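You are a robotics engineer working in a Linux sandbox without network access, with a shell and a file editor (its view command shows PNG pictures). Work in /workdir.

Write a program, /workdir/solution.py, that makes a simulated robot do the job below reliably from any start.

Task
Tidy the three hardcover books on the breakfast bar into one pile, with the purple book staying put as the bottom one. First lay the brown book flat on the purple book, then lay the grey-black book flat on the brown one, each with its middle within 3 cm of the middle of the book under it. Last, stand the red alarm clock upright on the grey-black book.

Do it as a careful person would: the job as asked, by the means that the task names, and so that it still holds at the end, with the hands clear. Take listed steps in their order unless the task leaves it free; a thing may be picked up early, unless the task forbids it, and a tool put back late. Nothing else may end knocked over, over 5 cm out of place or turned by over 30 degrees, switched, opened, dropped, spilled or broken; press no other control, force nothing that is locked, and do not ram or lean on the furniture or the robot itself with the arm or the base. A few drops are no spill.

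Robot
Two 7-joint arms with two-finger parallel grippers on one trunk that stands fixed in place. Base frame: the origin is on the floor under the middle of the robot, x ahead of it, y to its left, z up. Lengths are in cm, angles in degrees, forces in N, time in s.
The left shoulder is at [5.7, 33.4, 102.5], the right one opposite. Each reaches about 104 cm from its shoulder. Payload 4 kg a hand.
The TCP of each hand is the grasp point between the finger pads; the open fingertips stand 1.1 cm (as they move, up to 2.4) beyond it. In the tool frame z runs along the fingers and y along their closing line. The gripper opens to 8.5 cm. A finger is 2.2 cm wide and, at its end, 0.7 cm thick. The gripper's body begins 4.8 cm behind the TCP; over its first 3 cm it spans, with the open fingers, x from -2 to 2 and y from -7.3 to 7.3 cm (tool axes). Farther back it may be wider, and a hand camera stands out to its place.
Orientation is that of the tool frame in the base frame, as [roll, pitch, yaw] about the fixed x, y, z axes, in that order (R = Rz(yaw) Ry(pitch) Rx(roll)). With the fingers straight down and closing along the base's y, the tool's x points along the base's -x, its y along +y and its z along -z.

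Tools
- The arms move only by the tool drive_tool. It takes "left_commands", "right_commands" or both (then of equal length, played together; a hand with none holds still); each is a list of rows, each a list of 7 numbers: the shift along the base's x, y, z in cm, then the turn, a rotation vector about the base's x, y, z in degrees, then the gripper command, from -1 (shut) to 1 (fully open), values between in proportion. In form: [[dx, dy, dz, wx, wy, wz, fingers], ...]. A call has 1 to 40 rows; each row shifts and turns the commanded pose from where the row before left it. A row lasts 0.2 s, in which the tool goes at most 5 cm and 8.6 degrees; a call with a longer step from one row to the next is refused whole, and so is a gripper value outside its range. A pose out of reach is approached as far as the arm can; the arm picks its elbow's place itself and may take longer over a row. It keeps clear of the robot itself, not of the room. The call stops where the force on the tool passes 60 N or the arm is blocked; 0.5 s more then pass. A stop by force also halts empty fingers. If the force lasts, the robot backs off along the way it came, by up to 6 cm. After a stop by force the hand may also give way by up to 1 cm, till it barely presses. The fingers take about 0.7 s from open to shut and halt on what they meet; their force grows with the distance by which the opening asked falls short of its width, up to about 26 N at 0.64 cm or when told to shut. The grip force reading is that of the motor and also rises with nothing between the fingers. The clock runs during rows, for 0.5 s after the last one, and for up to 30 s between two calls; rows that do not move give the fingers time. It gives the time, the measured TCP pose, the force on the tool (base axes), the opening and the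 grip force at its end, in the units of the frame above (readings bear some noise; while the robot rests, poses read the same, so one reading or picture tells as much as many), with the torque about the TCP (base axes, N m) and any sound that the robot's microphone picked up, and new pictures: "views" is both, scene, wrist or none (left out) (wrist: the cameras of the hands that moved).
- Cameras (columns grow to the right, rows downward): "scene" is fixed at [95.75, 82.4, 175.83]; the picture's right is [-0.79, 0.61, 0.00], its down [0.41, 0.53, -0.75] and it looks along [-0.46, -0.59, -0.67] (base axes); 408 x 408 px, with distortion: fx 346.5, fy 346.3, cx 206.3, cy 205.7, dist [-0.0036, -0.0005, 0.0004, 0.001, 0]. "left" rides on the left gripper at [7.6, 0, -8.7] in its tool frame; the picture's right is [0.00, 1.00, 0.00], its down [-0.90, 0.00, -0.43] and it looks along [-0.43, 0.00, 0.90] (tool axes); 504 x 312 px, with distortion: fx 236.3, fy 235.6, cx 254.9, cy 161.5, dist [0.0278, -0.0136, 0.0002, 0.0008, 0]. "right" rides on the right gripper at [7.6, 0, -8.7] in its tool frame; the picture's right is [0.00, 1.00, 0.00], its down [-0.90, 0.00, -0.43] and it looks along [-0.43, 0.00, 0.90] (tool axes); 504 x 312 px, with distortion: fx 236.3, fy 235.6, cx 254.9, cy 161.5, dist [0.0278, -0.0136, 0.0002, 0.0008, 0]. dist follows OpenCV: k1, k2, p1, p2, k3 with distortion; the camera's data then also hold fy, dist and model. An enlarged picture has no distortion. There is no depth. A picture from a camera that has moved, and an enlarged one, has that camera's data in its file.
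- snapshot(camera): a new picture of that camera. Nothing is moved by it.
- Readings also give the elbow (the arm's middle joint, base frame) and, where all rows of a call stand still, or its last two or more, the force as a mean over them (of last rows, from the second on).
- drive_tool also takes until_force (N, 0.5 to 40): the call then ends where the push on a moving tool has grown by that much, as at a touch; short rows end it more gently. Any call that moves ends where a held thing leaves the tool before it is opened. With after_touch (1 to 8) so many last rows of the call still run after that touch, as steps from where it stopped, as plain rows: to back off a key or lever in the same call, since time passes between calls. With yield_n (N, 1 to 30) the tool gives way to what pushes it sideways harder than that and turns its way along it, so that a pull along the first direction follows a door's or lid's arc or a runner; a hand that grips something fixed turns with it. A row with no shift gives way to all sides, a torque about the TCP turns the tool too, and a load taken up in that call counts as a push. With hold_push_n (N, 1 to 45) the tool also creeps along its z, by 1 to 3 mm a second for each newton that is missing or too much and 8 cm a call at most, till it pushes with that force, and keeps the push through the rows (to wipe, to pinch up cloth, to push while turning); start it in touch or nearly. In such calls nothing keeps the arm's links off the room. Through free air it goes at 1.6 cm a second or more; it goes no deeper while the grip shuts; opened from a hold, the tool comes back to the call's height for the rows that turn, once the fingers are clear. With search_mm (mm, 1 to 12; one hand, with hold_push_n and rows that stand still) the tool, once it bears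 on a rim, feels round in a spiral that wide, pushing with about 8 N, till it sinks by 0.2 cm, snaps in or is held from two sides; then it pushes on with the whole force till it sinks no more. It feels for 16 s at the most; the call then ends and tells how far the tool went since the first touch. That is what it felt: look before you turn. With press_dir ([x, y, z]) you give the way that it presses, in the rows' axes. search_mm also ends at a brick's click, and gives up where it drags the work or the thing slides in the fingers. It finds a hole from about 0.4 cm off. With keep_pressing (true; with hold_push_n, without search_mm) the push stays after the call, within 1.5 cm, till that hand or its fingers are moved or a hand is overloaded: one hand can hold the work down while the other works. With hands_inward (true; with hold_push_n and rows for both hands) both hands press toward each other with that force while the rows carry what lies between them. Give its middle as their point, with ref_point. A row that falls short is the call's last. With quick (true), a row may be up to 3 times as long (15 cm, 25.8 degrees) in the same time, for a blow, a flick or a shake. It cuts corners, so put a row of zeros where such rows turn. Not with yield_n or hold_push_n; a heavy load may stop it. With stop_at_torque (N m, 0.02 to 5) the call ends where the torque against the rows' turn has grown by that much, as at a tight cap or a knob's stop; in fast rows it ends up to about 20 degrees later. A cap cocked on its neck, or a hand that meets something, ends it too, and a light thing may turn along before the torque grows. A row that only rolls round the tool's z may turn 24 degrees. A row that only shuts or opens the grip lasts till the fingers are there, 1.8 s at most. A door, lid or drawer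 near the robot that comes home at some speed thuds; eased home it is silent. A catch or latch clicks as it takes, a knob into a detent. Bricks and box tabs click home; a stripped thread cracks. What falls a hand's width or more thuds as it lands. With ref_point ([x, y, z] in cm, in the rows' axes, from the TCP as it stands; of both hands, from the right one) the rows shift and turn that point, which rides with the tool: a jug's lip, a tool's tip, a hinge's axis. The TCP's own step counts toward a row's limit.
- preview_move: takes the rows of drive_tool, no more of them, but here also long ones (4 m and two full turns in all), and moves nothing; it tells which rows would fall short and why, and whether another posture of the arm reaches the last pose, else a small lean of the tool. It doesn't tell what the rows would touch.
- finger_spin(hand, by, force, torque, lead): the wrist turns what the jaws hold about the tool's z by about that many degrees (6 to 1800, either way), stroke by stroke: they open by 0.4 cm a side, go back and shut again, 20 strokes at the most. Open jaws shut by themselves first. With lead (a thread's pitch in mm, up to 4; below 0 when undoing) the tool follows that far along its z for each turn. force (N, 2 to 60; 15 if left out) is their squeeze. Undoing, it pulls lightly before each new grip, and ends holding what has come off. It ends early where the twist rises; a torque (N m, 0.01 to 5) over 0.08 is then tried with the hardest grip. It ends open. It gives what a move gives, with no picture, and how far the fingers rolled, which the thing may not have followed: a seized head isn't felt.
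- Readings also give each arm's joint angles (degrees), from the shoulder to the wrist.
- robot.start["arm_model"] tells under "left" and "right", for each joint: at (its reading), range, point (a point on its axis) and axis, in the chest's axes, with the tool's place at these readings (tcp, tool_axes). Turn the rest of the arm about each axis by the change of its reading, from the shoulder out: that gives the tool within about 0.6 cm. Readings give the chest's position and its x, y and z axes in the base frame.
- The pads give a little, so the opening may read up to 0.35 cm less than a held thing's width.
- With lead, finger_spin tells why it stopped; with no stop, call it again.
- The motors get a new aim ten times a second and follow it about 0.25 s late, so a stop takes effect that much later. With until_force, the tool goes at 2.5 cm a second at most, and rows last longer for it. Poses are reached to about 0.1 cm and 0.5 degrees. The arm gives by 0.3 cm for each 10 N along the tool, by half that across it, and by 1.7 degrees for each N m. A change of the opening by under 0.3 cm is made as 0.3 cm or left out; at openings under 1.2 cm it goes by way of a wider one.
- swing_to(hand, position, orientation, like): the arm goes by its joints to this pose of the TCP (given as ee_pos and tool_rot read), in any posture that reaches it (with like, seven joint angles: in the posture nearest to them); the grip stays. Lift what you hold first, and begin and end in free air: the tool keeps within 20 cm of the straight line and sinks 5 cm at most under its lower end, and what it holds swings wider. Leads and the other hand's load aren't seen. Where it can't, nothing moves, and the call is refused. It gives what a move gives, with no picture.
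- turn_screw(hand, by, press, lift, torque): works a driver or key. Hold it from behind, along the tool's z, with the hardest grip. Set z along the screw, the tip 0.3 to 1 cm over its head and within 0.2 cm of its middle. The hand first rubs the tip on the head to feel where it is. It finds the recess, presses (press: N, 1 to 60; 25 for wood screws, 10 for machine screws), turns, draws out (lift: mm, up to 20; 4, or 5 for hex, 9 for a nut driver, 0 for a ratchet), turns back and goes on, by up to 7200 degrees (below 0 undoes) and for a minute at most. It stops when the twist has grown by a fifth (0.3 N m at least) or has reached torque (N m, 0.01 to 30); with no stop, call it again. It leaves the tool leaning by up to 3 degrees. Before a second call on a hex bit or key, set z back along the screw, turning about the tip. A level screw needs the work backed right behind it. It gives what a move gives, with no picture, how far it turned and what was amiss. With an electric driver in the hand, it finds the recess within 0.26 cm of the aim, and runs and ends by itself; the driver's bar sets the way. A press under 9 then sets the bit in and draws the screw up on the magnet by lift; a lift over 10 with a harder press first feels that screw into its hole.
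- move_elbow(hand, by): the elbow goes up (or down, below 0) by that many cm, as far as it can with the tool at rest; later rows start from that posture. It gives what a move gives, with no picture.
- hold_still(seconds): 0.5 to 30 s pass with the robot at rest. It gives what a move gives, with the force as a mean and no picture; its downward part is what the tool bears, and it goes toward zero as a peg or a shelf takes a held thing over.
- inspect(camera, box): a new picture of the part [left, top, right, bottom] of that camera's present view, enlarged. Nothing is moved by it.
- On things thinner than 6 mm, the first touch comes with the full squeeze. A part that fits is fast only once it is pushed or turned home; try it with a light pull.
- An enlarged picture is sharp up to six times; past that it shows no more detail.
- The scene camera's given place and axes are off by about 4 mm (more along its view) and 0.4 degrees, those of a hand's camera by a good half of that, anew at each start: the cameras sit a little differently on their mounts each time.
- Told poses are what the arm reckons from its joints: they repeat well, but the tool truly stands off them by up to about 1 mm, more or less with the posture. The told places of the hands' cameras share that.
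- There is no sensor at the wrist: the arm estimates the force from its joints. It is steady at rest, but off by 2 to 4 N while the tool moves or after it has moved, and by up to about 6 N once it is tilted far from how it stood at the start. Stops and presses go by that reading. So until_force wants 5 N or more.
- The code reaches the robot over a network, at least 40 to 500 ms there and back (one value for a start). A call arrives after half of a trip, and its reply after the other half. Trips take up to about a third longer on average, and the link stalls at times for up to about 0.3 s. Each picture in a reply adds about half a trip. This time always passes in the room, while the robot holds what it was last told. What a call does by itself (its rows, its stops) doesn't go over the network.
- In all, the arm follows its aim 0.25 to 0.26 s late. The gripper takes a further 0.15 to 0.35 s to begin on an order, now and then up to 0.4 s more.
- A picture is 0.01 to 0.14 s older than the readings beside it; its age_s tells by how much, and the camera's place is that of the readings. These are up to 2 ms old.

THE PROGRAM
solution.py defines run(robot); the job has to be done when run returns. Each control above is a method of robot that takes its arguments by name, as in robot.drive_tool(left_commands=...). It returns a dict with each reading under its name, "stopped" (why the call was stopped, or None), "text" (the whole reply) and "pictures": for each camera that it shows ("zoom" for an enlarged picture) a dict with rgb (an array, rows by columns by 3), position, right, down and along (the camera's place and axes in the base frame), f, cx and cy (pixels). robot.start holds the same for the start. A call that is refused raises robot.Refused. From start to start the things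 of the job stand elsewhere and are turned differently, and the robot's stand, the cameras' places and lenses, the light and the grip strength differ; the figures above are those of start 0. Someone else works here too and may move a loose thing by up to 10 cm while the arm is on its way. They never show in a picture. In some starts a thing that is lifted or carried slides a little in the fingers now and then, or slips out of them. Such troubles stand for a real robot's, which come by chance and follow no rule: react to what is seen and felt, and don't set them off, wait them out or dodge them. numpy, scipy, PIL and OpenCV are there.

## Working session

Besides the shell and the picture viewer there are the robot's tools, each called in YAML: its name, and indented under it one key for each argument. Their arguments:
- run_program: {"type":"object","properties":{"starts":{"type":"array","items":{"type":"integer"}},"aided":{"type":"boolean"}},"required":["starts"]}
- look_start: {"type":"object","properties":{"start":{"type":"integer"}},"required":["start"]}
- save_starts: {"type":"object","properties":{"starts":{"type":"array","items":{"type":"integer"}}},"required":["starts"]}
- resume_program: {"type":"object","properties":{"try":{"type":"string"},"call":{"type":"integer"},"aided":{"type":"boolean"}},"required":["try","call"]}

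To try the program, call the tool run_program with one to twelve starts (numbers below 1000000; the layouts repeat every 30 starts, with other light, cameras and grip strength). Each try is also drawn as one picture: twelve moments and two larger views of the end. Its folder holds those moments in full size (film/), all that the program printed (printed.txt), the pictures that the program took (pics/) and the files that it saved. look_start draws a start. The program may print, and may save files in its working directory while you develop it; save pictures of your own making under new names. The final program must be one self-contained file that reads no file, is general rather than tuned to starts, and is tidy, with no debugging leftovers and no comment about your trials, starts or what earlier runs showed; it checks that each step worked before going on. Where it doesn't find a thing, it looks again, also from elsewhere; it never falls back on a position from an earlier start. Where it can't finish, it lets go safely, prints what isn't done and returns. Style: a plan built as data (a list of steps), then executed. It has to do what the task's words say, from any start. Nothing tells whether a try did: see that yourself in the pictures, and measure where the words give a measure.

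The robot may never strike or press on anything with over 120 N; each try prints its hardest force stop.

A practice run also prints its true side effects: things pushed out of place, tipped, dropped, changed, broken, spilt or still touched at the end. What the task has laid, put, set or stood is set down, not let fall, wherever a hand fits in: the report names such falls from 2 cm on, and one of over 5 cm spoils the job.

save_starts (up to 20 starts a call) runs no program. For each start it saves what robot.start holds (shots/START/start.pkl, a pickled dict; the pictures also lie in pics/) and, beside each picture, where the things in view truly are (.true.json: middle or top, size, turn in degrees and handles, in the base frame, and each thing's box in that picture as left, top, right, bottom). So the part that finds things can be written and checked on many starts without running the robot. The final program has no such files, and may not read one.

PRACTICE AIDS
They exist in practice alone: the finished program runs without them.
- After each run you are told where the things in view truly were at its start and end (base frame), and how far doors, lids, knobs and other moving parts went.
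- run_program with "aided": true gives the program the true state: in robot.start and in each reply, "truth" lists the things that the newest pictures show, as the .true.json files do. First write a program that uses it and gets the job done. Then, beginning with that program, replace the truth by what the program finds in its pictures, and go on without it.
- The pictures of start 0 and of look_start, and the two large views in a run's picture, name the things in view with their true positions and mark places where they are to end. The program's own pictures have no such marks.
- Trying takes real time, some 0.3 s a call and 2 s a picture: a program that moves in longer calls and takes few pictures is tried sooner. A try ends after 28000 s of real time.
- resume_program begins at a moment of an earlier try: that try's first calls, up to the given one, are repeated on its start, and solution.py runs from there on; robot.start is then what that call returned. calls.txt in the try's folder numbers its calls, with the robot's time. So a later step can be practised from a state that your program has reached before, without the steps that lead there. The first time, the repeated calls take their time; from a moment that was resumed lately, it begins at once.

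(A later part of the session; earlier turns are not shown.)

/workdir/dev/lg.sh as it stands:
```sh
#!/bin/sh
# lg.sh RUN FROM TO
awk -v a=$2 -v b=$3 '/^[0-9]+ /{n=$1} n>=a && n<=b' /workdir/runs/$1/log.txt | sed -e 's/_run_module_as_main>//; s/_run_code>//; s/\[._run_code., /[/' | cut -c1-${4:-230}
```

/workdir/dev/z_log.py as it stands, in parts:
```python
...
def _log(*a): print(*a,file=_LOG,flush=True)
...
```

```bash
cd /workdir; sh dev/lg.sh 042_start58 70 125 250; ls runs/042_start58 runs/042_start58/film; cat runs/042_start58/printed.txt
```

```text
70 t=115.0 centre_book>slide_book>move right n=2 p=[51.56, -2.55, 103.78] r=[-179.9, -39.8, 0.2] F=[-1.4, 0.7, -0.9] gap=8.52 q=[37, 18, -16, 101, 52, 46, -84] 
71 t=117.1 stand_back right n=8 p=[46.46, -2.57, 114.92] r=[-179.9, -39.8, 0.3] F=[-0.2, 0.9, -0.4] gap=8.52 q=[38, 9, -20, 92, 41, 63, -71] 
72 t=119.7 survey>views_from>take_posts left n=6 p=[53.01, 17.49, 124.01] r=[179.9, -29.9, 0.0] F=[0.3, -0.2, 0.6] gap=8.52 q=[20, 6, -7, 72, 14, 75, -27] 
72 t=119.7 survey>views_from>take_posts right n=6 p=[53.0, -22.45, 123.98] r=[-179.9, -30.4, -0.1] F=[-0.8, 1.2, 0.6] gap=8.52 q=[13, 3, -6, 75, 10, 73, -19] 
73 snap left ['survey', 'views_from', 'view'] TRUTH brown=[61.3, -2.1, 96.1] yaw-1.0 tilt90 z[94.4, 97.8]
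74 snap right ['survey', 'views_from', 'view'] 
      clock True [76.77  2.61 91.5 ] [178.59   0.72   1.  ] err (array([-0.23, -0.29,  0.1 ]), -2)
      book grey-black True [ 60.75 -31.89  94.7 ] 0.1 err [-0.25  0.11  0.  ]
      book brown True [61.12 -2.04 97.8 ] 0.4 err [-0.18  0.06  0.  ]
      book purple True [61.35 -2.53 94.4 ] 0.0 err [-0.15 -0.13 -0.05]
## Next: lay the grey-black book on the brown book
75 t=121.8 lay_book>move right n=1 p=[53.0, -20.51, 123.95] r=[-179.9, -30.4, -0.1] F=[0.5, 1.7, -0.7] gap=8.52 q=[15, 4, -7, 74, 12, 73, -23] 
76 t=126.1 lay_book>take_book>move left n=15 p=[45.13, -30.71, 93.37] r=[-90.2, -0.8, -94.5] F=[1.8, 0.4, -0.5] gap=5.64 q=[81, 71, -3, 64, 101, 83, -47] 
      >> left hand out of reach, approached as far as the arm can: row 15 (row 15: the arm would meet the other arm; short by 0.5 cm and 1.0 degrees)
77 snap right ['lay_book', 'take_book', 'view'] 
      book grey-black True [ 60.66 -31.69  94.7 ] 0.0 err [-0.34  0.31  0.  ]
78 t=127.8 lay_book>take_book>move left n=1 p=[49.07, -30.9, 93.41] r=[-90.2, -0.8, -94.5] F=[1.0, 0.8, 0.9] gap=5.64 q=[78, 72, -1, 62, 102, 79, -46] 
79 snap right ['lay_book', 'take_book', 'view'] 
      book grey-black True [ 60.66 -31.69  94.7 ] 0.1 err [-0.34  0.31  0.  ]
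80 t=131.3 take_book>bear_on>feel left n=14 p=[52.99, -31.21, 93.37] r=[-90.2, -0.8, -94.4] F=[0.7, 1.7, 0.8] gap=5.64 q=[75, 74, 0, 58, 103, 76, -44] 
81 t=134.0 lay_book>take_book>open_to left n=4 p=[52.99, -31.16, 93.37] r=[-91.0, -0.5, -94.6] F=[1.5, 0.4, -0.5] gap=3.2 q=[75, 73, 0, 58, 103, 75, -44] 
82 t=135.1 lay_book>take_book>move left n=3 p=[51.11, -31.11, 93.62] r=[-90.4, -0.8, -94.7] F=[1.8, 1.1, -5.8] gap=3.16 q=[77, 72, 0, 60, 102, 77, -45] 
83 t=137.6 lay_book>take_book>open_to left n=4 p=[51.09, -31.16, 93.53] r=[-90.3, -0.6, -94.6] F=[1.3, 1.1, 1.1] gap=5.64 q=[77, 73, 0, 60, 102, 77, -44] 
84 snap right ['lay_book', 'take_book', 'view'] TRUTH grey-black=[59.1, -32.0, 93.1] yaw0.0 tilt90 z[91.5, 94.7]
      book grey-black True [ 58.79 -31.6   94.7 ] -0.2 err [-0.31  0.4   0.  ]
85 t=139.7 take_book>bear_on>feel left n=7 p=[53.0, -31.14, 93.42] r=[-90.3, -0.6, -94.6] F=[0.4, 0.8, -0.2] gap=5.64 q=[75, 73, -1, 58, 104, 76, -44] 
86 t=142.2 lay_book>take_book>open_to left n=4 p=[52.96, -31.16, 93.37] r=[-90.9, -0.9, -94.6] F=[2.0, 1.1, -5.7] gap=3.2 q=[75, 73, -2, 58, 104, 76, -44] 
87 t=144.0 bring_book>carry>move left n=6 p=[52.96, -31.14, 101.7] r=[-90.3, -0.4, -94.7] F=[0.7, 1.1, -5.8] gap=3.16 q=[75, 65, -1, 61, 102, 75, -38] 
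88 snap right ['bring_book', 'aim_book', 'view'] TRUTH grey-black=[59.5, -31.8, 101.6] yaw-165.0 tilt90 z[99.9, 103.3]
      book brown True [61.05 -1.93 97.8 ] 0.5 err [-0.25  0.17  0.  ]
89 t=145.7 bring_book>carry>move left n=1 p=[51.74, -31.16, 101.6] r=[-90.2, -0.4, -94.7] F=[0.7, 2.0, -5.1] gap=3.16 q=[76, 65, -1, 61, 102, 76, -38] 
90 t=147.7 bring_book>carry>move left n=8 p=[51.83, -19.81, 101.87] r=[-89.9, -0.8, -94.8] F=[2.2, 0.3, 0.1] gap=0.0 q=[73, 54, -1, 90, 108, 78, -57] STOP  the held thing left the tool; the commanded 
## Trouble: the left hand did not get where it was sent
91 t=149.0 stand_back left n=4 p=[45.55, -19.27, 101.94] r=[-90.1, -0.7, -94.8] F=[1.0, 1.5, 0.1] gap=0.0 q=[78, 52, -3, 94, 104, 84, -58] 
      >> heard: thud, thud
92 t=153.1 stand_back left n=14 p=[53.15, 17.43, 123.87] r=[-179.7, -30.2, -0.4] F=[0.5, 0.1, 0.8] gap=0.0 q=[26, 6, -1, 72, 13, 74, -26] 
93 t=155.1 survey>views_from>take_posts left n=1 p=[52.95, 17.48, 124.15] r=[179.9, -29.8, 0.2] F=[-0.1, 0.5, 0.7] gap=8.52 q=[25, 6, -1, 72, 13, 75, -26] 
93 t=155.1 survey>views_from>take_posts right n=1 p=[53.06, -22.48, 124.03] r=[179.7, -29.9, 0.1] F=[0.1, 0.5, 1.1] gap=8.52 q=[13, 4, -6, 75, 10, 73, -19] 
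94 snap left ['survey', 'views_from', 'view'] TRUTH grey-black=[35.2, -24.3, 1.6] yaw-149.0 tilt90 z[0.0, 3.2]
95 snap right ['survey', 'views_from', 'view'] 
      clock True [76.78  2.62 91.5 ] [178.34   0.73   1.  ] err (array([-0.22, -0.28,  0.1 ]), -3)
      book grey-black False [ 59.28 -31.68 103.  ] 0.4 err [24.08 -7.38 99.8 ]
      book brown True [61.12 -2.01 97.8 ] 0.4 err [-0.28 -0.01  0.  ]
      book purple True [61.35 -2.53 94.4 ] 0.0 err [-0.15 -0.13 -0.05]
96 t=157.4 survey>views_from>take_posts left n=3 p=[52.96, 27.43, 123.95] r=[179.6, -45.0, 0.4] F=[0.1, 0.5, -0.7] gap=8.52 q=[19, -8, 5, 95, 13, 49, -18] 
96 t=157.4 survey>views_from>take_posts right n=3 p=[52.99, -32.59, 123.98] r=[-179.4, -45.0, -0.3] F=[-0.9, 1.3, 0.8] gap=8.52 q=[6, -9, 4, 96, 1, 48, -2] 
97 snap left ['survey', 'views_from', 'view'] 
98 snap right ['survey', 'views_from', 'view'] 
      book grey-black True [ 93.42 -38.31  94.7 ] 92.8 err [ 58.22 -14.01  91.5 ]
      book brown True [61.25 -2.06 97.8 ] 0.5 err [-0.15 -0.06  0.  ]
      book purple True [61.35 -2.53 94.4 ] 0.0 err [-0.15 -0.13 -0.05]
## Next: lay the grey-black book on the brown book
99 t=159.7 lay_book>slide_book>move left n=4 p=[53.05, 27.42, 124.01] r=[157.4, -27.9, 11.2] F=[2.0, 0.5, 0.2] gap=8.52 q=[15, 0, 22, 81, -22, 70, 4] 
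100 t=163.8 lay_book>slide_book>move right n=13 p=[88.58, -36.92, 114.94] r=[-179.7, -38.1, -0.2] F=[-0.4, 0.6, 0.4] gap=8.52 q=[-3, 59, 18, 2, -20, 81, 4] 
      >> right hand out of reach, approached as far as the arm can: row 10 (row 10: joint 4 at its end (1 is at the shoulder); short by 1.1 cm and 1.0 degrees)
101 t=165.9 lay_book>slide_book>move right n=8 p=[88.58, -36.92, 114.95] r=[-179.7, -38.1, -0.2] F=[-0.3, 0.5, 0.5] gap=8.52 q=[-3, 59, 18, 2, -20, 81, 4] 
102 t=167.0 lay_book>slide_book>move right n=10 p=[88.7, -36.94, 114.74] r=[-179.7, -38.1, -0.2] F=[-1.5, 2.0, 0.2] gap=8.52 q=[-3, 59, 18, 3, -20, 81, 4] 
      >> right hand out of reach, approached as far as the arm can: row 1 (row 1: joint 4 at its end (1 is at the shoulder); short by 1.0 cm and 0.0 degrees)
103 t=169.1 lay_book>slide_book>move right n=8 p=[88.7, -36.94, 114.75] r=[-179.7, -38.1, -0.2] F=[-1.4, 2.0, 0.3] gap=8.52 q=[-3, 59, 18, 3, -20, 81, 4] 
## Trouble: the right hand did not get where it was sent
104 t=171.3 stand_back right n=8 p=[83.73, -36.94, 122.67] r=[-179.8, -38.5, -0.1] F=[-0.4, 0.5, 0.6] gap=8.52 q=[-4, 52, 19, 2, -21, 88, 4] 
      >> right hand out of reach, approached as far as the arm can: row 7 (row 7: joint 4 at its end (1 is at the shoulder); short by 1.8 cm and 0.0 degrees)
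105 t=173.5 stand_back right n=8 p=[83.72, -36.93, 122.66] r=[-179.8, -38.5, -0.1] F=[-0.4, 0.6, 0.6] gap=8.52 q=[-4, 52, 19, 2, -21, 88, 4] 
106 t=176.6 survey>views_from>take_posts left n=9 p=[52.95, 17.48, 123.99] r=[179.6, -29.9, 0.2] F=[0.1, 0.5, -0.1] gap=8.52 q=[31, 6, 7, 72, 12, 75, -25] 
106 t=176.6 survey>views_from>take_posts right n=9 p=[52.9, -22.57, 124.07] r=[179.9, -30.0, -0.1] F=[-0.6, 1.2, 1.0] gap=8.52 q=[34, 3, 17, 76, 8, 73, -18] 
107 snap left ['survey', 'views_from', 'view'] 
108 snap right ['survey', 'views_from', 'view'] 
      clock True [76.76  2.62 91.5 ] [178.02   0.72   1.  ] err (array([-0.24, -0.28,  0.1 ]), -3)
      book grey-black False [ 93.42 -38.31  94.7 ] 92.8 err [ 58.22 -14.01  91.5 ]
      book brown True [61.14 -2.05 97.8 ] 0.5 err [-0.26 -0.05  0.  ]
      book purple True [61.35 -2.53 94.4 ] 0.0 err [-0.15 -0.13 -0.05]
109 t=178.9 survey>views_from>take_posts left n=3 p=[52.96, 27.46, 123.98] r=[-179.8, -45.3, -0.5] F=[0.9, -0.4, 0.2] gap=8.52 q=[26, -8, 11, 95, 15, 50, -19] 
109 t=178.9 survey>views_from>take_posts right n=3 p=[53.08, -32.45, 123.97] r=[179.9, -44.8, 0.0] F=[0.0, 1.1, 1.0] gap=8.52 q=[28, -10, 22, 96, 10, 49, -9] 
110 snap left ['survey', 'views_from', 'view'] 
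111 snap right ['survey', 'views_from', 'view'] 
      book grey-black True [ 93.52 -38.38  94.7 ] 91.5 err [ 58.32 -14.08  91.5 ]
      book brown True [61.21 -2.05 97.8 ] 0.4 err [-0.19 -0.05  0.  ]
      book purple True [61.35 -2.53 94.4 ] 0.0 err [-0.15 -0.13 -0.05]
## Next: lay the grey-black book on the brown book
112 t=180.8 lay_book>slide_book>move left n=4 p=[53.04, 27.49, 124.0] r=[157.1, -28.4, 11.4] F=[1.7, 1.1, -0.8] gap=8.52 q=[22, 0, 29, 82, -22, 70, 4] 
113 t=184.2 lay_book>slide_book>move right n=13 p=[88.36, -36.86, 115.02] r=[179.9, -37.8, 0.0] F=[0.1, 0.7, -0.1] gap=8.52 q=[-3, 58, 30, 2, -31, 82, 4] 
      >> right hand out of reach, approached as far as the arm can: row 10 (row 10: joint 4 at its end (1 is at the shoulder); short by 1.5 cm and 0.0 degrees)
114 t=186.3 lay_book>slide_book>move right n=8 p=[88.36, -36.85, 115.05] r=[179.9, -37.8, 0.0] F=[0.1, 0.6, 0.1] gap=8.52 q=[-3, 58, 30, 2, -31, 82, 4] 
115 t=187.4 lay_book>slide_book>move right n=10 p=[88.51, -36.92, 114.88] r=[179.9, -37.9, 0.0] F=[0.0, 0.2, 0.8] gap=8.52 q=[-3, 59, 30, 2, -31, 82, 4] 
      >> right hand out of reach, approached as far as the arm can: row 1 (row 1: joint 4 at its end (1 is at the shoulder); short by 1.1 cm and 0.0 degrees)
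116 t=189.6 lay_book>slide_book>move right n=8 p=[88.51, -36.9, 114.9] r=[179.9, -37.9, 0.0] F=[-0.1, 0.1, 0.8] gap=8.52 q=[-3, 59, 30, 2, -31, 82, 4] 
## Trouble: the right hand did not get where it was sent
117 t=191.8 stand_back right n=7 p=[83.53, -36.93, 122.77] r=[-180.0, -38.4, -0.2] F=[-1.0, 0.9, 0.3] gap=8.52 q=[-3, 51, 30, 2, -32, 88, 4] 
      >> right hand out of reach, approached as far as the arm can: row 6 (row 6: joint 4 at its end (1 is at the shoulder); short by 1.8 cm and 0.0 degrees)
118 t=193.9 stand_back right n=8 p=[83.53, -36.93, 122.77] r=[-179.9, -38.4, -0.2] F=[-0.9, 0.9, 0.3] gap=8.52 q=[-3, 51, 30, 2, -32, 88, 4] 
119 t=197.1 survey>views_from>take_posts left n=9 p=[53.0, 17.39, 124.04] r=[179.9, -29.9, 0.2] F=[-0.4, 0.9, -0.2] gap=8.52 q=[38, 6, 14, 72, 11, 75, -25] 
119 t=197.1 survey>views_from>take_posts right n=9 p=[52.95, -22.47, 124.0] r=[179.8, -30.2, 0.2] F=[1.1, 1.9, 0.1] gap=8.52 q=[47, 3, 31, 76, 7, 73, -17] 
120 snap left ['survey', 'views_from', 'view'] 
121 snap right ['survey', 'views_from', 'view'] 
      clock True [76.82  2.58 91.5 ] [178.23   0.73   1.  ] err (array([-0.18, -0.32,  0.1 ]), -3)
      book grey-black False [ 93.52 -38.38  94.7 ] 91.5 err [ 58.32 -14.08  91.5 ]
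      book brown True [61.14 -2.02 97.8 ] 0.3 err [-0.26 -0.02  0.  ]
      book purple True [61.35 -2.53 94.4 ] 0.0 err [-0.15 -0.13 -0.05]
122 t=199.6 survey>views_from>take_posts left n=3 p=[53.0, 27.5, 123.95] r=[-179.6, -45.0, -0.4] F=[0.1, 0.2, 0.5] gap=8.52 q=[33, -9, 17, 95, 17, 50, -21] 
122 t=199.6 survey>views_from>take_posts right n=3 p=[53.02, -32.57, 124.05] r=[-179.9, -44.8, 0.0] F=[0.8, 1.6, 1.1] gap=8.52 q=[46, -12, 35, 96, 17, 50, -15] 
123 snap left ['survey', 'views_from', 'view'] 
124 snap right ['survey', 'views_from', 'view'] 
      book grey-black True [ 93.46 -38.27  94.7 ] 92.0 err [ 58.26 -13.97  91.5 ]
      book brown True [61.16 -2.02 97.8 ] 0.3 err [-0.24 -0.02  0.  ]
      book purple True [61.35 -2.53 94.4 ] 0.0 err [-0.15 -0.13 -0.05]
## Next: lay the grey-black book on the brown book
125 t=201.5 make_ready>ease right n=4 p=[40.97, -30.54, 127.03] r=[-179.8, -29.9, -0.2] F=[1.4, 0.4, 1.2] gap=8.52 q=[45, -16, 23, 85, 17, 82, -20] 
runs/042_start58:
calls.txt
film
film.png
log.txt
pics
pics.pkl
printed.txt
solution.py

runs/042_start58/film:
00_0s.png
01_22s.png
02_35s.png
03_55s.png
04_74s.png
05_87s.png
06_103s.png
07_117s.png
08_142s.png
09_174s.png
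10_194s.png
11_226s.png
Trouble: the fingers missed the brown book
Trouble: the left hand did not get where it was sent
Trouble: the right hand did not get where it was sent
Trouble: the right hand did not get where it was sent
Trouble: the right hand did not get where it was sent
Not done: lay the grey-black book on the brown book
Not done: centre the grey-black book on the brown book
Not done: stand the alarm clock on the grey-black book
```

```bash
cd /workdir; for f in $(grep -l "left the tool" runs/*/log.txt); do echo "== $f"; grep -n -B3 -A7 "left the tool" $f | grep -v "      book\|      clock" | sed -e 's/ q=\[[^]]*\]//' | cut -c1-230 | grep "left the tool\|TRUTH\|heard" | head -8; done; ls runs/*/log.txt | wc -l
```

```text
== runs/013_start2/log.txt
141:89 t=142.0 _run_code>stand_clock>move right n=8 p=[83.98, -4.34, 113.72] r=[-179.2, -60.2, 14.3] F=[-2.0, -1.4, -2.4] gap=0.0 STOP stopped in row 6 (right hand): the held thing left the tool; the commanded pose is now the meas
142:      >> stopped in row 6 (right hand): the held thing left the tool; the commanded pose is now the measured one
148-93 snap left ['survey', 'views_from', 'view'] TRUTH clock=[85.4, -5.5, 99.1] yaw16.0 tilt4 z[91.3, 107.0]
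== runs/013_start5/log.txt
133:86 t=146.7 _run_code>stand_clock>move right n=8 p=[75.42, -10.4, 117.64] r=[-179.9, -55.2, -15.2] F=[2.9, -1.7, 0.9] gap=0.0 STOP stopped in row 8 (right hand): the held thing left the tool; the commanded pose is now the measu
134:      >> stopped in row 8 (right hand): the held thing left the tool; the commanded pose is now the measured one
140-90 snap left ['survey', 'views_from', 'view'] TRUTH clock=[83.7, -1.2, 94.0] yaw68.0 tilt92 z[90.9, 97.0]
== runs/016_start5/log.txt
16-12 snap right ['_run_module_as_main', '_run_code', 'rep'] TRUTH clock=[74.6, -8.6, 99.1] yaw161.0 tilt3 z[91.3, 107.0]
18:13 t=147.6 _run_module_as_main>_run_code right n=1 p=[74.75, -10.01, 106.62] r=[-179.8, -35.0, -15.0] F=[2.1, -0.9, 2.8] gap=0.36 STOP stopped in row 1 (right hand): the held thing left the tool; the commanded pose is now the m
19:      >> stopped in row 1 (right hand): the held thing left the tool; the commanded pose is now the measured one
20-14 snap right ['_run_module_as_main', '_run_code', 'rep'] TRUTH clock=[74.4, -10.1, 99.2] yaw165.0 tilt1 z[91.4, 107.0]
23-16 snap right ['_run_module_as_main', '_run_code', 'rep'] TRUTH clock=[74.4, -10.0, 100.7] yaw165.0 tilt1 z[92.9, 108.5]
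26-18 snap right ['_run_module_as_main', '_run_code', 'rep'] TRUTH clock=[74.4, -10.1, 102.4] yaw165.0 tilt1 z[94.6, 110.2]
== runs/035_start126/log.txt
96:67 t=120.4 set_down>bear_on>feel left n=40 p=[58.0, -22.52, 101.13] r=[-89.7, -0.3, -85.2] F=[-6.7, -2.4, 2.0] gap=0.0 STOP  the held thing left the tool; the commanded 
== runs/042_start58/log.txt
132-88 snap right ['bring_book', 'aim_book', 'view'] TRUTH grey-black=[59.5, -31.8, 101.6] yaw-165.0 tilt90 z[99.9, 103.3]
135:90 t=147.7 bring_book>carry>move left n=8 p=[51.83, -19.81, 101.87] r=[-89.9, -0.8, -94.8] F=[2.2, 0.3, 0.1] gap=0.0 STOP  the held thing left the tool; the commanded 
138-      >> heard: thud, thud
142-94 snap left ['survey', 'views_from', 'view'] TRUTH grey-black=[35.2, -24.3, 1.6] yaw-149.0 tilt90 z[0.0, 3.2]
156
```

```bash
cd /workdir; grep -h "Trouble" runs/03[3-9]*/printed.txt runs/042*/printed.txt | sort | uniq -c | sort -rn; for f in $(grep -l "slipped\|left the tool" runs/0[2-4]*/log.txt); do echo "== $f";  grep -n -B12 -A14 "slipped\|left the tool" $f | grep -v "      book\|      clock" | sed -e 's/ q=\[[^]]*\]//; s/_run_module_as_main>//; s/_run_code>//' | cut -c1-215 | grep "carry\|TRUTH\|heard\|##" | head -14; done
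```

```text
      7 Trouble: the brown book has slipped in the fingers
      6 Trouble: the clock is not seen where it stood
      6 Trouble: the brown book has been moved
      5 Trouble: the spine of the brown book is no longer within reach
      4 Trouble: the grey-black book has slipped in the fingers
      4 Trouble: the clock was not turned all the way
      3 Trouble: the spine of the grey-black book is no longer within reach
      3 Trouble: the right hand did not get where it was sent
      2 Trouble: the grey-black book has been moved
      2 Trouble: the clock has been moved
      2 Trouble: not to be seen: purple book
      1 Trouble: the left hand did not get where it was sent
      1 Trouble: the fingers missed the brown book
      1 Trouble: the brown book is not seen where it lay
== runs/020_start5/log.txt
65-39 snap left ['lay_book', 'take_book', 'view'] TRUTH brown=[59.9, 30.6, 93.2] yaw-20.0 tilt90 z[91.5, 94.9]
70:## Trouble: the brown book slipped out of the fingers
78-48 snap left ['survey', 'views_from', 'view'] TRUTH brown=[61.0, 30.7, 93.2] yaw-29.0 tilt90 z[91.5, 94.9]
84-## Next: lay the brown book on the purple book
== runs/023_start14/log.txt
67-42 snap left ['lay_book', 'take_book', 'view'] TRUTH brown=[59.7, 29.9, 93.2] yaw-24.0 tilt90 z[91.5, 94.9]
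71-45 t=78.6 bring_book>carry>move right n=4 p=[53.39, 29.88, 97.99] r=[90.5, -0.1, 95.0] F=[0.1, 0.1, -12.7] gap=4.22 
72:## Trouble: the brown book has slipped in the fingers
80-52 snap left ['survey', 'views_from', 'view'] TRUTH brown=[60.8, 29.8, 93.2] yaw-34.0 tilt90 z[91.5, 94.9]
86-## Next: lay the brown book on the purple book
== runs/023_start6/log.txt
31-21 snap left ['lay_book', 'take_book', 'view'] TRUTH brown=[64.7, 34.5, 93.2] yaw-23.0 tilt90 z[91.5, 94.9]
35-24 t=49.7 bring_book>carry>move right n=4 p=[58.66, 34.34, 98.2] r=[90.5, -0.2, 109.9] F=[0.2, 0.9, -6.0] gap=4.16 
36:## Trouble: the brown book has slipped in the fingers
44-31 snap left ['survey', 'views_from', 'view'] TRUTH brown=[65.7, 34.4, 93.2] yaw-33.0 tilt90 z[91.5, 94.9]
50-## Next: lay the brown book on the purple book
== runs/027_start37/log.txt
88-61 snap right ['lay_book', 'take_book', 'view'] TRUTH grey-black=[59.0, -26.9, 93.1] yaw0.0 tilt90 z[91.5, 94.7]
92-64 t=110.6 bring_book>carry>move left n=6 p=[53.41, -26.77, 101.42] r=[-90.5, 0.3, -89.9] F=[-0.1, 0.5, -5.5] gap=3.78 
93:## Trouble: the grey-black book has slipped in the fingers
102-72 snap left ['survey', 'views_from', 'view'] TRUTH grey-black=[59.9, -27.1, 93.1] yaw0.0 tilt90 z[91.5, 94.7]
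== runs/027_start41/log.txt
31-21 snap left ['lay_book', 'take_book', 'view'] TRUTH brown=[64.5, 24.5, 93.2] yaw-22.0 tilt90 z[91.5, 94.9]
35-24 t=43.6 bring_book>carry>move right n=4 p=[58.23, 24.6, 98.24] r=[90.3, 0.0, 90.1] F=[-1.1, 5.2, -11.2] gap=4.24 
36:## Trouble: the brown book has slipped in the fingers
45-32 snap left ['survey', 'views_from', 'view'] TRUTH brown=[65.7, 24.6, 93.2] yaw-33.0 tilt90 z[91.5, 94.9]
156-104 snap right ['lay_book', 'take_book', 'view'] TRUTH grey-black=[64.0, -32.0, 93.1] yaw0.0 tilt90 z[91.5, 94.7]
160-107 t=176.6 bring_book>carry>move left n=1 p=[58.16, -31.76, 93.53] r=[-91.2, 0.1, -99.5] F=[-3.2, 0.8, -6.8] gap=3.16 
161-108 t=177.4 bring_book>carry>move left n=1 p=[58.22, -30.64, 94.55] r=[-90.9, 0.0, -99.5] F=[-3.3, 1.5, -5.9] gap=3.16 
162-109 t=179.0 bring_book>carry>move left n=5 p=[58.19, -30.7, 101.22] r=[-90.9, 0.0, -99.5] F=[-3.0, 2.6, -7.1] gap=4.04 
163:## Trouble: the grey-black book has slipped in the fingers
172-117 snap left ['survey', 'views_from', 'view'] TRUTH grey-black=[64.9, -31.0, 93.1] yaw0.0 tilt90 z[91.5, 94.7]
== runs/027_start43/log.txt
31-21 snap left ['lay_book', 'take_book', 'view'] TRUTH brown=[64.5, 34.5, 93.2] yaw-22.0 tilt90 z[91.5, 94.9]
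35-24 t=47.4 bring_book>carry>move right n=1 p=[58.24, 34.47, 93.57] r=[91.3, -0.2, 105.2] F=[-1.7, -1.3, -11.2] gap=3.36 
36-25 t=48.9 bring_book>carry>move right n=2 p=[58.27, 31.81, 94.52] r=[91.1, -0.3, 105.1] F=[-1.8, -1.9, -10.1] gap=3.36 
37-26 t=50.4 bring_book>carry>move right n=3 p=[58.25, 31.85, 97.97] r=[91.0, -0.3, 105.1] F=[-3.0, -0.8, -9.7] gap=4.16 
38:## Trouble: the brown book has slipped in the fingers
47-34 snap left ['survey', 'views_from', 'view'] TRUTH brown=[65.4, 31.8, 93.2] yaw-26.0 tilt90 z[91.5, 94.9]
== runs/029_start66/log.txt
90-63 snap right ['lay_book', 'take_book', 'view'] TRUTH grey-black=[64.2, -22.0, 93.1] yaw0.0 tilt90 z[91.5, 94.7]
94-66 t=121.0 bring_book>carry>move left n=6 p=[58.22, -21.66, 101.4] r=[-90.3, 0.3, -85.4] F=[0.0, 0.2, -6.2] gap=4.0 
95:## Trouble: the grey-black book has slipped in the fingers
104-74 snap left ['survey', 'views_from', 'view'] TRUTH grey-black=[65.2, -21.9, 93.1] yaw0.0 tilt90 z[91.5, 94.7]
== runs/029_start67/log.txt
31-21 snap left ['lay_book', 'take_book', 'view'] TRUTH brown=[59.8, 29.5, 93.2] yaw-25.0 tilt90 z[91.5, 94.9]
35-24 t=45.9 bring_book>carry>move right n=4 p=[53.47, 29.38, 98.07] r=[90.0, 0.0, 94.8] F=[-0.8, -1.8, -6.1] gap=4.0 
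36:## Trouble: the brown book has slipped in the fingers
45-32 snap left ['survey', 'views_from', 'view'] TRUTH brown=[60.9, 29.6, 93.2] yaw-35.0 tilt90 z[91.5, 94.9]
== runs/029_start69/log.txt
31-21 snap left ['lay_book', 'take_book', 'view'] TRUTH brown=[69.8, 34.4, 93.2] yaw-24.0 tilt90 z[91.5, 94.9]
35-24 t=43.7 bring_book>carry>move right n=1 p=[63.41, 34.17, 93.47] r=[91.0, -0.2, 119.5] F=[2.0, 0.9, -1.3] gap=3.36 
36-25 t=45.0 bring_book>carry>move right n=3 p=[63.4, 31.27, 94.5] r=[91.0, -0.2, 119.6] F=[0.0, 2.0, -2.1] gap=3.36 
37-26 t=46.4 bring_book>carry>move right n=3 p=[63.4, 31.25, 97.86] r=[90.9, -0.4, 119.6] F=[1.4, 1.8, -2.9] gap=3.97 
38:## Trouble: the brown book has slipped in the fingers
47-34 snap left ['survey', 'views_from', 'view'] TRUTH brown=[70.8, 31.6, 93.2] yaw-29.0 tilt90 z[91.5, 94.9]
== runs/033_start91/log.txt
31-21 snap left ['lay_book', 'take_book', 'view'] TRUTH brown=[64.8, 29.4, 93.2] yaw-25.0 tilt90 z[91.5, 94.9]
35-24 t=49.1 bring_book>carry>move right n=4 p=[58.36, 29.36, 98.0] r=[90.6, 0.2, 99.7] F=[2.1, 1.6, -8.3] gap=4.16 
36:## Trouble: the brown book has slipped in the fingers
45-32 snap left ['survey', 'views_from', 'view'] TRUTH brown=[65.8, 29.4, 93.2] yaw-34.0 tilt90 z[91.5, 94.9]
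63-43 snap left ['lay_book', 'take_book', 'view'] TRUTH brown=[64.9, 29.4, 93.2] yaw-25.0 tilt90 z[91.5, 94.9]
67-46 t=89.2 bring_book>carry>move right n=4 p=[58.49, 29.42, 97.92] r=[90.3, -0.2, 99.5] F=[1.8, 1.1, -8.5] gap=3.35 
68-47 snap left ['bring_book', 'aim_book', 'view'] TRUTH brown=[64.9, 29.4, 97.9] yaw147.0 tilt90 z[96.2, 99.7]
70-48 t=90.9 bring_book>carry>move right n=1 p=[57.18, 29.46, 97.96] r=[89.8, -0.1, 99.5] F=[2.5, 1.4, -8.2] gap=3.35 
71-49 t=92.7 bring_book>carry>move right n=5 p=[57.21, 22.93, 98.15] r=[89.4, 0.0, 99.5] F=[3.3, 0.4, -6.6] gap=3.93 
72-50 t=94.7 bring_book>carry>move right n=5 p=[57.08, 29.47, 97.99] r=[89.9, -0.1, 99.5] F=[2.6, -0.5, -6.5] gap=3.59 
73-51 t=95.8 bring_book>carry>move right n=1 p=[58.42, 29.48, 97.9] r=[89.9, -0.1, 99.4] F=[1.9, 0.9, -6.4] gap=3.59 
74:## Trouble: the brown book has slipped in the fingers
83-59 snap left ['survey', 'views_from', 'view'] TRUTH brown=[65.1, 29.4, 93.2] yaw-27.0 tilt90 z[91.5, 94.9]
== runs/034_start102/log.txt
88-61 snap right ['lay_book', 'take_book', 'view'] TRUTH grey-black=[59.2, -27.0, 93.1] yaw0.0 tilt90 z[91.5, 94.7]
92-64 t=134.8 bring_book>carry>move left n=6 p=[53.16, -27.16, 101.25] r=[-89.9, 0.1, -89.8] F=[0.8, 1.0, -8.2] gap=4.09 
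93:## Trouble: the grey-black book has slipped in the fingers
102-72 snap left ['survey', 'views_from', 'view'] TRUTH grey-black=[60.4, -27.0, 93.1] yaw0.0 tilt90 z[91.5, 94.7]
== runs/035_start101/log.txt
69-44 snap left ['lay_book', 'take_book', 'view'] TRUTH brown=[64.8, 21.0, 93.2] yaw-20.0 tilt90 z[91.5, 94.9]
73-47 t=86.7 bring_book>carry>move right n=4 p=[58.47, 21.05, 98.17] r=[90.2, 0.1, 89.8] F=[-3.9, -1.0, -2.9] gap=4.28 
74:## Trouble: the brown book has slipped in the fingers
83-55 snap left ['survey', 'views_from', 'view'] TRUTH brown=[66.0, 21.0, 93.2] yaw-31.0 tilt90 z[91.5, 94.9]
== runs/035_start122/log.txt
88-61 snap right ['lay_book', 'take_book', 'view'] TRUTH grey-black=[64.4, -26.9, 93.1] yaw0.0 tilt90 z[91.5, 94.7]
92-64 t=114.7 bring_book>carry>move left n=6 p=[58.69, -26.39, 101.29] r=[-89.8, 0.0, -89.8] F=[0.8, -0.6, -4.1] gap=3.72 
93:## Trouble: the grey-black book has slipped in the fingers
102-72 snap left ['survey', 'views_from', 'view'] TRUTH grey-black=[65.3, -26.9, 93.1] yaw0.0 tilt90 z[91.5, 94.7]
== runs/035_start126/log.txt
90-63 snap right ['lay_book', 'take_book', 'view'] TRUTH grey-black=[64.2, -22.0, 93.1] yaw0.0 tilt90 z[91.5, 94.7]
94-66 t=119.6 bring_book>carry>move left n=6 p=[58.0, -22.48, 101.64] r=[-89.6, -0.1, -85.2] F=[-7.2, -1.4, 1.7] gap=4.03 
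95:## Trouble: the grey-black book has slipped in the fingers
106-76 snap left ['survey', 'views_from', 'view'] TRUTH grey-black=[65.6, -22.4, 93.1] yaw1.0 tilt90 z[91.5, 94.7]
== runs/036_start131/log.txt
31-21 snap left ['lay_book', 'take_book', 'view'] TRUTH brown=[64.9, 24.5, 93.2] yaw-26.0 tilt90 z[91.5, 94.9]
35-24 t=54.3 bring_book>carry>move right n=4 p=[58.47, 24.9, 98.33] r=[90.5, 0.0, 89.8] F=[0.7, 4.0, -5.5] gap=4.07 
36:## Trouble: the brown book has slipped in the fingers
45-32 snap left ['survey', 'views_from', 'view'] TRUTH brown=[65.9, 24.6, 93.2] yaw-35.0 tilt90 z[91.5, 94.9]
== runs/037_start135/log.txt
86-55 snap left ['lay_book', 'take_book', 'view'] TRUTH brown=[64.8, 29.4, 93.2] yaw-24.0 tilt90 z[91.5, 94.9]
90-58 t=100.8 bring_book>carry>move right n=4 p=[58.26, 29.49, 98.07] r=[90.8, -0.2, 94.9] F=[-0.3, 1.8, -10.1] gap=3.92 
91:## Trouble: the brown book has slipped in the fingers
100-66 snap left ['survey', 'views_from', 'view'] TRUTH brown=[65.4, 29.3, 93.2] yaw-30.0 tilt90 z[91.5, 94.9]
118-77 snap left ['lay_book', 'take_book', 'view'] TRUTH brown=[64.7, 29.3, 93.2] yaw-23.0 tilt90 z[91.5, 94.9]
122-80 t=139.2 bring_book>carry>move right n=4 p=[58.16, 29.14, 97.9] r=[90.6, -0.3, 99.4] F=[-0.6, 1.5, -10.8] gap=4.25 
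123:## Trouble: the brown book has slipped in the fingers
132-88 snap left ['survey', 'views_from', 'view'] TRUTH brown=[65.8, 29.2, 93.2] yaw-34.0 tilt90 z[91.5, 94.9]
== runs/042_start166/log.txt
88-61 snap right ['lay_book', 'take_book', 'view'] TRUTH grey-black=[68.9, -32.0, 93.1] yaw0.0 tilt90 z[91.5, 94.7]
92-64 t=103.1 bring_book>carry>move left n=1 p=[63.17, -31.5, 93.44] r=[-90.7, 0.0, -104.9] F=[-1.0, 4.5, -4.2] gap=3.16 
93-65 t=104.3 bring_book>carry>move left n=3 p=[63.23, -28.13, 94.79] r=[-90.2, -0.3, -104.9] F=[-1.0, 4.1, -1.4] gap=3.6 
94-66 t=106.7 bring_book>carry>move left n=5 p=[63.2, -28.18, 101.45] r=[-90.0, -0.1, -104.9] F=[-1.7, 5.2, -3.4] gap=3.96 
95:## Trouble: the grey-black book has slipped in the fingers
104-74 snap left ['survey', 'views_from', 'view'] TRUTH grey-black=[69.7, -29.0, 93.1] yaw0.0 tilt90 z[91.5, 94.7]
== runs/042_start58/log.txt
127-84 snap right ['lay_book', 'take_book', 'view'] TRUTH grey-black=[59.1, -32.0, 93.1] yaw0.0 tilt90 z[91.5, 94.7]
131-87 t=144.0 bring_book>carry>move left n=6 p=[52.96, -31.14, 101.7] r=[-90.3, -0.4, -94.7] F=[0.7, 1.1, -5.8] gap=3.16 
132-88 snap right ['bring_book', 'aim_book', 'view'] TRUTH grey-black=[59.5, -31.8, 101.6] yaw-165.0 tilt90 z[99.9, 103.3]
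134-89 t=145.7 bring_book>carry>move left n=1 p=[51.74, -31.16, 101.6] r=[-90.2, -0.4, -94.7] F=[0.7, 2.0, -5.1] gap=3.16 
135:90 t=147.7 bring_book>carry>move left n=8 p=[51.83, -19.81, 101.87] r=[-89.9, -0.8, -94.8] F=[2.2, 0.3, 0.1] gap=0.0 STOP  the held thing left the tool; the commanded 
136-## Trouble: the left hand did not get where it was sent
138-      >> heard: thud, thud
142-94 snap left ['survey', 'views_from', 'view'] TRUTH grey-black=[35.2, -24.3, 1.6] yaw-149.0 tilt90 z[0.0, 3.2]
== runs/042_start86/log.txt
31-21 snap left ['lay_book', 'take_book', 'view'] TRUTH brown=[69.6, 29.5, 93.2] yaw-23.0 tilt90 z[91.5, 94.9]
35-24 t=44.5 bring_book>carry>move right n=1 p=[63.35, 29.55, 93.43] r=[91.2, 0.1, 99.7] F=[-4.7, -1.8, -7.4] gap=3.37 
36-25 t=45.5 bring_book>carry>move right n=2 p=[63.32, 27.44, 94.64] r=[90.4, 0.1, 99.8] F=[-5.0, 0.0, -8.9] gap=3.37 
37-26 t=46.9 bring_book>carry>move right n=3 p=[63.37, 27.39, 98.0] r=[90.5, -0.1, 99.9] F=[-5.8, -1.3, -9.0] gap=4.05 
38:## Trouble: the brown book has slipped in the fingers
47-34 snap left ['survey', 'views_from', 'view'] TRUTH brown=[70.6, 27.4, 93.2] yaw-29.0 tilt90 z[91.5, 94.9]
```

```bash
cd /workdir; sed -n 85,95p runs/042_start58/calls.txt | cut -c1-200; cat > dev/x7.py <<'E'


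def _run(robot):
    for k in range(3):
        for cam in ("right", "scene"):
            r = robot.snapshot(camera=cam)
            _log("   ", [(t["name"], t["centre"], t.get("tilt"), t.get("yaw")) for t in r.get("truth") or [] if t["name"] == "book"])
        robot.hold_still(seconds=0.5)
E
cat src/*.py dev/z_log.py dev/x7.py > solution.py
```

```text
85 139.7 s drive_tool
86 142.2 s drive_tool
87 144.0 s drive_tool
88 144.0 s snapshot
89 145.7 s drive_tool
90 147.7 s drive_tool
91 149.0 s drive_tool
92 153.1 s drive_tool
93 155.1 s drive_tool
94 155.2 s snapshot
95 155.2 s snapshot
```

resume_program:
  try: "042_start58"
  call: 90
  aided: true

```text
start 58: the program ran to its end; ended at 151 s after 9 calls; force stops 0; side effects: book on the floor; book was dropped, not set down; picture: runs/043_start58/film.png
truly, at the start (base frame, cm): book middle [61.8, 24.5, 93.2], turned -46.0 degrees; book middle [61.5, -2.4, 93.0], turned 0.0 degrees; book middle [61.0, -32.0, 93.1], turned 0.0 degrees; alarm clock middle [77.0, 2.9, 99.1], turned -179.0 degrees
truly, at the end (base frame, cm): book middle [61.4, -2.0, 96.1], turned -1.0 degrees; book middle [61.5, -2.4, 93.0], turned -1.0 degrees; book middle [35.2, -24.3, 1.6], turned -149.0 degrees; alarm clock middle [77.0, 2.9, 99.1], turned -179.0 degrees; sponge middle [88.0, -22.0, 93.1]; kitchen scale tare button middle [86.4, -45.5, 93.4], slid to -0.0 (shut 0.0, open 0.2); measuring jug middle [94.0, -7.3, 98.5], turned -90.0 degrees
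truly, parts that move: kitchen scale tare button slides from 0 (shut) to 2 (open) mm: -0 at the start, -0 to -0 on the way, -0 at the end
```

```bash
cd /workdir; cut -c1-260 runs/043_start58/log.txt; ls runs/043_start58/pics
```

```text
1 snap right [] TRUTH brown=[61.4, -2.0, 96.1] yaw-1.0 tilt90 z[94.4, 97.8] purple=[61.5, -2.4, 93.0] yaw-1.0 tilt90 z[91.5, 94.4] grey-black=[58.9, -25.1, 95.0] yaw167.0 tilt90 z[91.5, 98.5] clock=[77.0, 2.9, 99.1] yaw-179.0 tilt4 z[91.3, 107.0]
    [('book', [61.4, -2.0, 96.1], 90, -1.0), ('book', [61.5, -2.4, 93.0], 90, -1.0), ('book', [58.9, -25.1, 95.0], 90, 167.0)]
2 snap scene [] TRUTH grey-black=[58.0, -25.6, 93.3] yaw0.0 tilt94 z[88.9, 97.6]
    [('book', [61.4, -2.0, 96.1], 90, -1.0), ('book', [61.5, -2.4, 93.0], 90, -1.0), ('book', [58.0, -25.6, 93.3], 94, 0.0)]
      >> heard: thud, thud
4 snap right [] TRUTH grey-black=[35.2, -24.3, 1.6] yaw-149.0 tilt90 z[0.0, 3.2]
    [('book', [61.4, -2.0, 96.1], 90, -1.0), ('book', [61.5, -2.4, 93.0], 90, -1.0), ('book', [35.2, -24.3, 1.6], 90, -149.0)]
5 snap scene [] 
    [('book', [61.4, -2.0, 96.1], 90, -1.0), ('book', [61.5, -2.4, 93.0], 90, -1.0), ('book', [35.2, -24.3, 1.6], 90, -149.0)]
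7 snap right [] 
    [('book', [61.4, -2.0, 96.1], 90, -1.0), ('book', [61.5, -2.4, 93.0], 90, -1.0), ('book', [35.2, -24.3, 1.6], 90, -149.0)]
8 snap scene [] 
    [('book', [61.4, -2.0, 96.1], 90, -1.0), ('book', [61.5, -2.4, 93.0], 90, -1.0), ('book', [35.2, -24.3, 1.6], 90, -149.0)]
113_right.json
113_right.png
114_scene.json
114_scene.png
116_right.json
116_right.png
117_scene.json
117_scene.png
119_right.json
119_right.png
120_scene.json
120_scene.png
```

View /workdir/runs/043_start58/film.png

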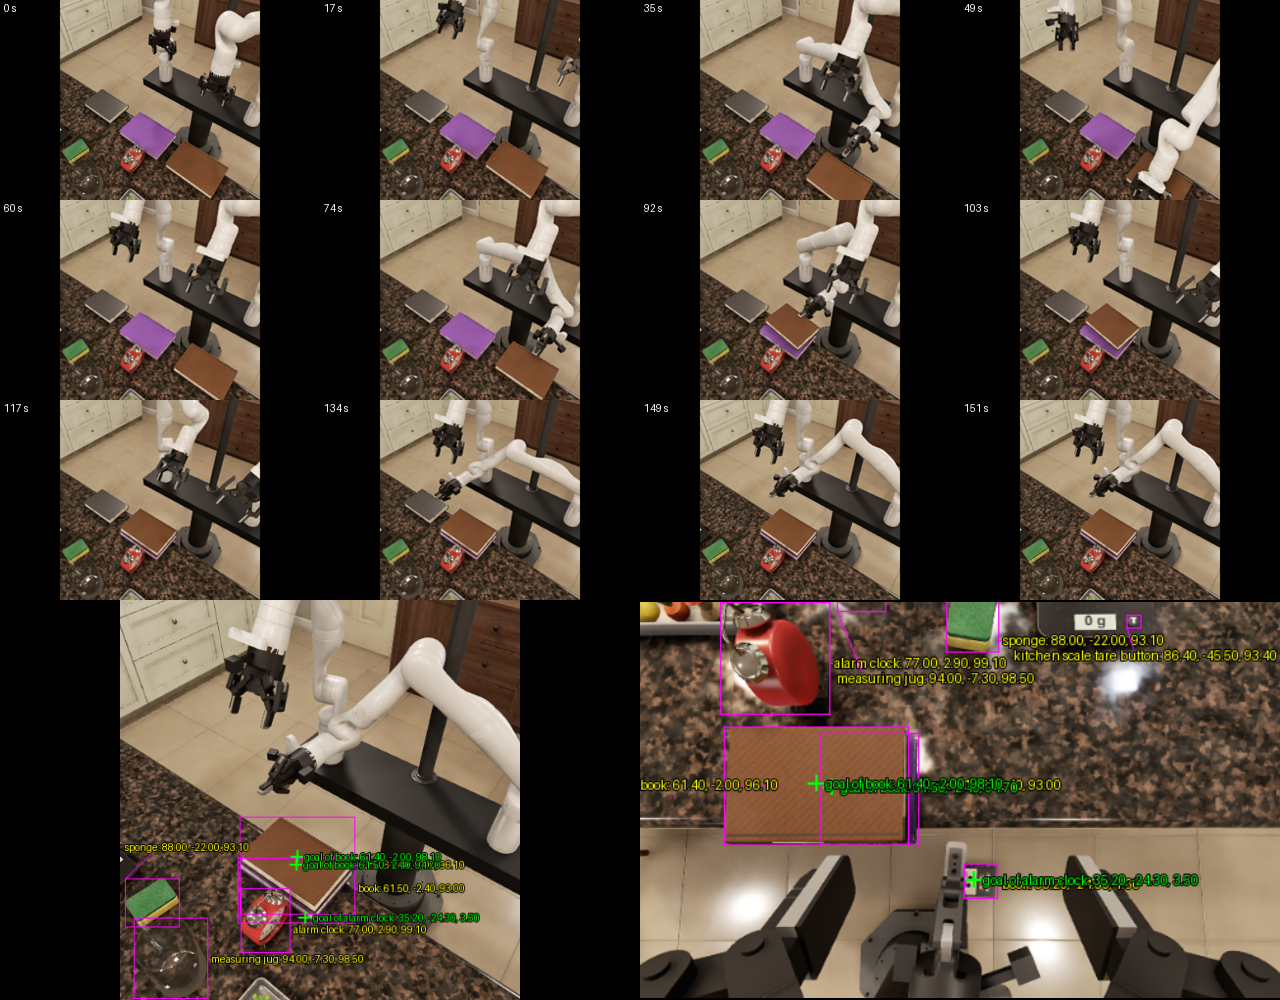

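```bash
cd /workdir; cp -r src dev/src_v042; cat dev/ed.py; cat dev/reg.py; cat dev/reg2.py | head -50
```

```text
def sub(p,a,b,new):
    p='/workdir/'+p; s=open(p).read(); i=s.index(a); j=s.index(b,i) if b else len(s)
    open(p,'w').write(s[:i]+new+s[j:])
def rep(p,a,b):
    p='/workdir/'+p; s=open(p).read(); assert s.count(a)==1,(s.count(a),a); open(p,'w').write(s.replace(a,b))
"""Regression of local book tracking on saved pictures: from the true place and from wrong guesses."""
import pickle,sys,glob,time
from multiprocessing import Pool
exec(''.join(open(f'/workdir/src/{f}.py').read() for f in ('a_facts','b_vision','c_motion','d_scene')))
np.set_printoptions(precision=2,suppress=True,linewidth=200)
NM={220:'brown',228:'purple',200:'grey-black'}
def tr(T):
    o={}
    for t in T or []:
        if t['name']=='book':o[NM[round(max(t['size'])*10)]]=t
        if t['name']=='alarm clock':o['clock']=t
    return o
def pose(r,h): return Pose(np.array(r[h+'_ee_pos']),Rotation.from_euler('xyz',r[h+'_tool_rot'],degrees=True).as_matrix())
def mkview(cam,p,r):
    return View(p,r[cam+'_finger_gap'],p['gains'])
def items(run):
    P=pickle.load(open(run+'/pics.pkl','rb')); known={}; ex=None; G={}
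    for n,cam,p,t,r in P:
        p['gains']=G.setdefault(cam,white_balance(p))
        T=tr(t); known.update(T)
        if ex is None and 'purple' in T: ex=T['purple']['centre'][0]-5.2
        yield n,cam,p,r,T,dict(known),ex
def one(run):
    out=[]; seen=set()
    for n,cam,p,r,T,known,ex in items(run):
        if abs(p['along'][2])<0.6 or ex is None: continue
        v=mkview(cam,p,r); edge=Edge(np.array([ex,0,BAR_TOP]),0.0)
        B={k:Book(k,np.array(t['centre'])+[0,0,BOOK_SIZE[k][2]/2]) for k,t in known.items() if k!='clock'}
        for k in T:
            if k=='clock' or abs(T[k]['tilt']-90)>6: continue
            if any(o!=k and B[o].top[2]>B[k].top[2]+1 and over(B[o].top,B[k]) for o in B): continue
            px=v.project(B[k].top)
            if not(-40<px[0]<544 and -20<px[1]<312): continue
            key=(k,cam,tuple(np.round(B[k].top)),tuple(np.round(v.position/2)),tuple(np.round(pose(r,OTHER[cam]).point/4)))
            if key in seen: continue
            seen.add(key)
            hid=[B[o].corners(0.3) for o in B if PILE.index(o)>PILE.index(k)]
            if 'clock' in known: hid.append(Clock(np.array(known['clock']['centre'])-7.6*UP,known['clock']['yaw']).corners())
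            errs=[]
            for d in((0.3,-0.3),(-4,0.5),(0,5),(-5,-4)):
                b=track_book([v],replace(B[k],top=B[k].top+[d[0],d[1],0]),hidden_by=hid,edge=edge)
                errs.append(np.linalg.norm(b.top-B[k].top) if b else np.nan)
            out.append((run.split('/')[-1],n,cam,k,px.round(),np.array(errs)))
    return out
if __name__=='__main__':
    runs=[r for a in sys.argv[1:] for r in sorted(glob.glob('/workdir/runs/'+a))]
    t0=time.time()
    with Pool() as pool: R=sum(pool.map(one,runs,1),[])
    for k in PILE:
        E=np.array([r[5] for r in R if r[3]==k])
        print(k,len(E),'unseen',np.isnan(E).sum(0),'wrong',(E>1.0).sum(0),'median',np.nanmedian(E).round(2))
    bad=[r for r in R if (r[5]>1.0).any()]
    for r in bad[:25]: print(*r)
    pickle.dump(R,open('/tmp/reg.pkl','wb')); print(round(time.time()-t0),'s')
"""Replay the surveys of saved runs (pairs of lookout views) through Scene, against the truth."""
import sys
exec(open('/workdir/dev/reg.py').read().split("if __name__")[0])
def one(run):
    L=list(items(run)); out=[]; sc=Scene(None)
    for a,b in zip(L,L[1:]):
        if not(a[1]=='left' and b[1]=='right' and b[0]==a[0]+1) or b[6] is None: continue
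        known=b[5]; V=[mkview(x[1],x[2],x[3]) for x in (a,b)]
        if len(known)<4 or abs(V[0].axes[2,2])<0.995: continue
        sc.edge=Edge(np.array([b[6],0,BAR_TOP]),0.0)
        for k in PILE:
            t=np.array(known[k]['centre'])+[0,0,BOOK_SIZE[k][2]/2]
            if k in sc.books and np.linalg.norm(sc.books[k].top-t)>12: sc.books[k]=Book(k,t+[1,-1,0])
        ct=np.array(known['clock']['centre'])-7.6*UP
        if sc.clock and np.linalg.norm(sc.clock.foot-ct)>9 and known['clock']['tilt']<20: sc.clock=replace(sc.clock,foot=ct+[1,1,0])
        if 'purple' not in sc.books: sc.update_book(V,'purple',True)
        t0=time.process_time()
        ok=sc.update_clock(V); c=sc.clock
        e=np.linalg.norm((c.foot-ct)[:2]) if ok else np.nan
        out.append((run[-12:],a[0],'clock',e if known['clock']['tilt']<20 else 0,ok and (round(c.match,2),c.upright),known['clock']['tilt']))
        for k in reversed(PILE):
            ok=sc.update_book(V,k,True)
            e=np.linalg.norm(sc.books[k].at([0,0,-BOOK_SIZE[k][2]/2])-known[k]['centre']) if ok else np.nan
            out.append((run[-12:],a[0],k,e,sc.is_covered(k),round(time.process_time()-t0,1)))
    return out
if __name__=='__main__':
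    runs=[r for a in sys.argv[1:] for r in sorted(glob.glob('/workdir/runs/'+a))]
    with Pool() as pool: R=sum(pool.map(one,runs,1),[])
    for k in PILE+('clock',):
        E=np.array([r[3] for r in R if r[2]==k]); print(k,len(E),'unseen',np.isnan(E).sum(),'wrong',(E>1.0).sum(),'median',np.nanmedian(E).round(2))
    print('upright match',np.percentile([r[4][0] for r in R if r[2]=='clock' and r[4] and r[5]<20],[0,5,50,100]), 'time',np.percentile([r[5] for r in R if r[2]=='purple'],[50,100]))
    for r in [r for r in R if not r[3]<1.0 or r[2]=='clock' and (r[5]>20 or not r[4][1])][:40]: print(*r)
```

```bash
cd /workdir; nproc; (time python dev/reg2.py '03[3-7]_*' '042_*') 2>&1 | tail -50
```

```text
2
purple 575 unseen 0 wrong 0 median 0.21
brown 575 unseen 0 wrong 0 median 0.21
grey-black 575 unseen 4 wrong 6 median 0.24
clock 575 unseen 0 wrong 0 median 0.34
upright match [0.52 0.62 0.73 0.87] time [0.5 1.8]
035_start106 7 grey-black 1.255424590949828 False 0.7
035_start106 10 grey-black 1.2127004291341517 False 0.3
035_start109 7 grey-black 1.0604016954078739 False 0.8
035_start122 7 grey-black 1.3502052336571044 False 0.9
/042_start56 7 grey-black 1.180875074583721 False 0.9
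/042_start56 10 grey-black 1.1484842727178368 False 0.3
/042_start58 94 grey-black nan False 0.8
/042_start58 107 grey-black nan False 0.8
/042_start58 120 grey-black nan False 0.8
/042_start58 136 grey-black nan False 0.8

real	3m29.907s
user	6m41.824s
sys	0m12.552s
```

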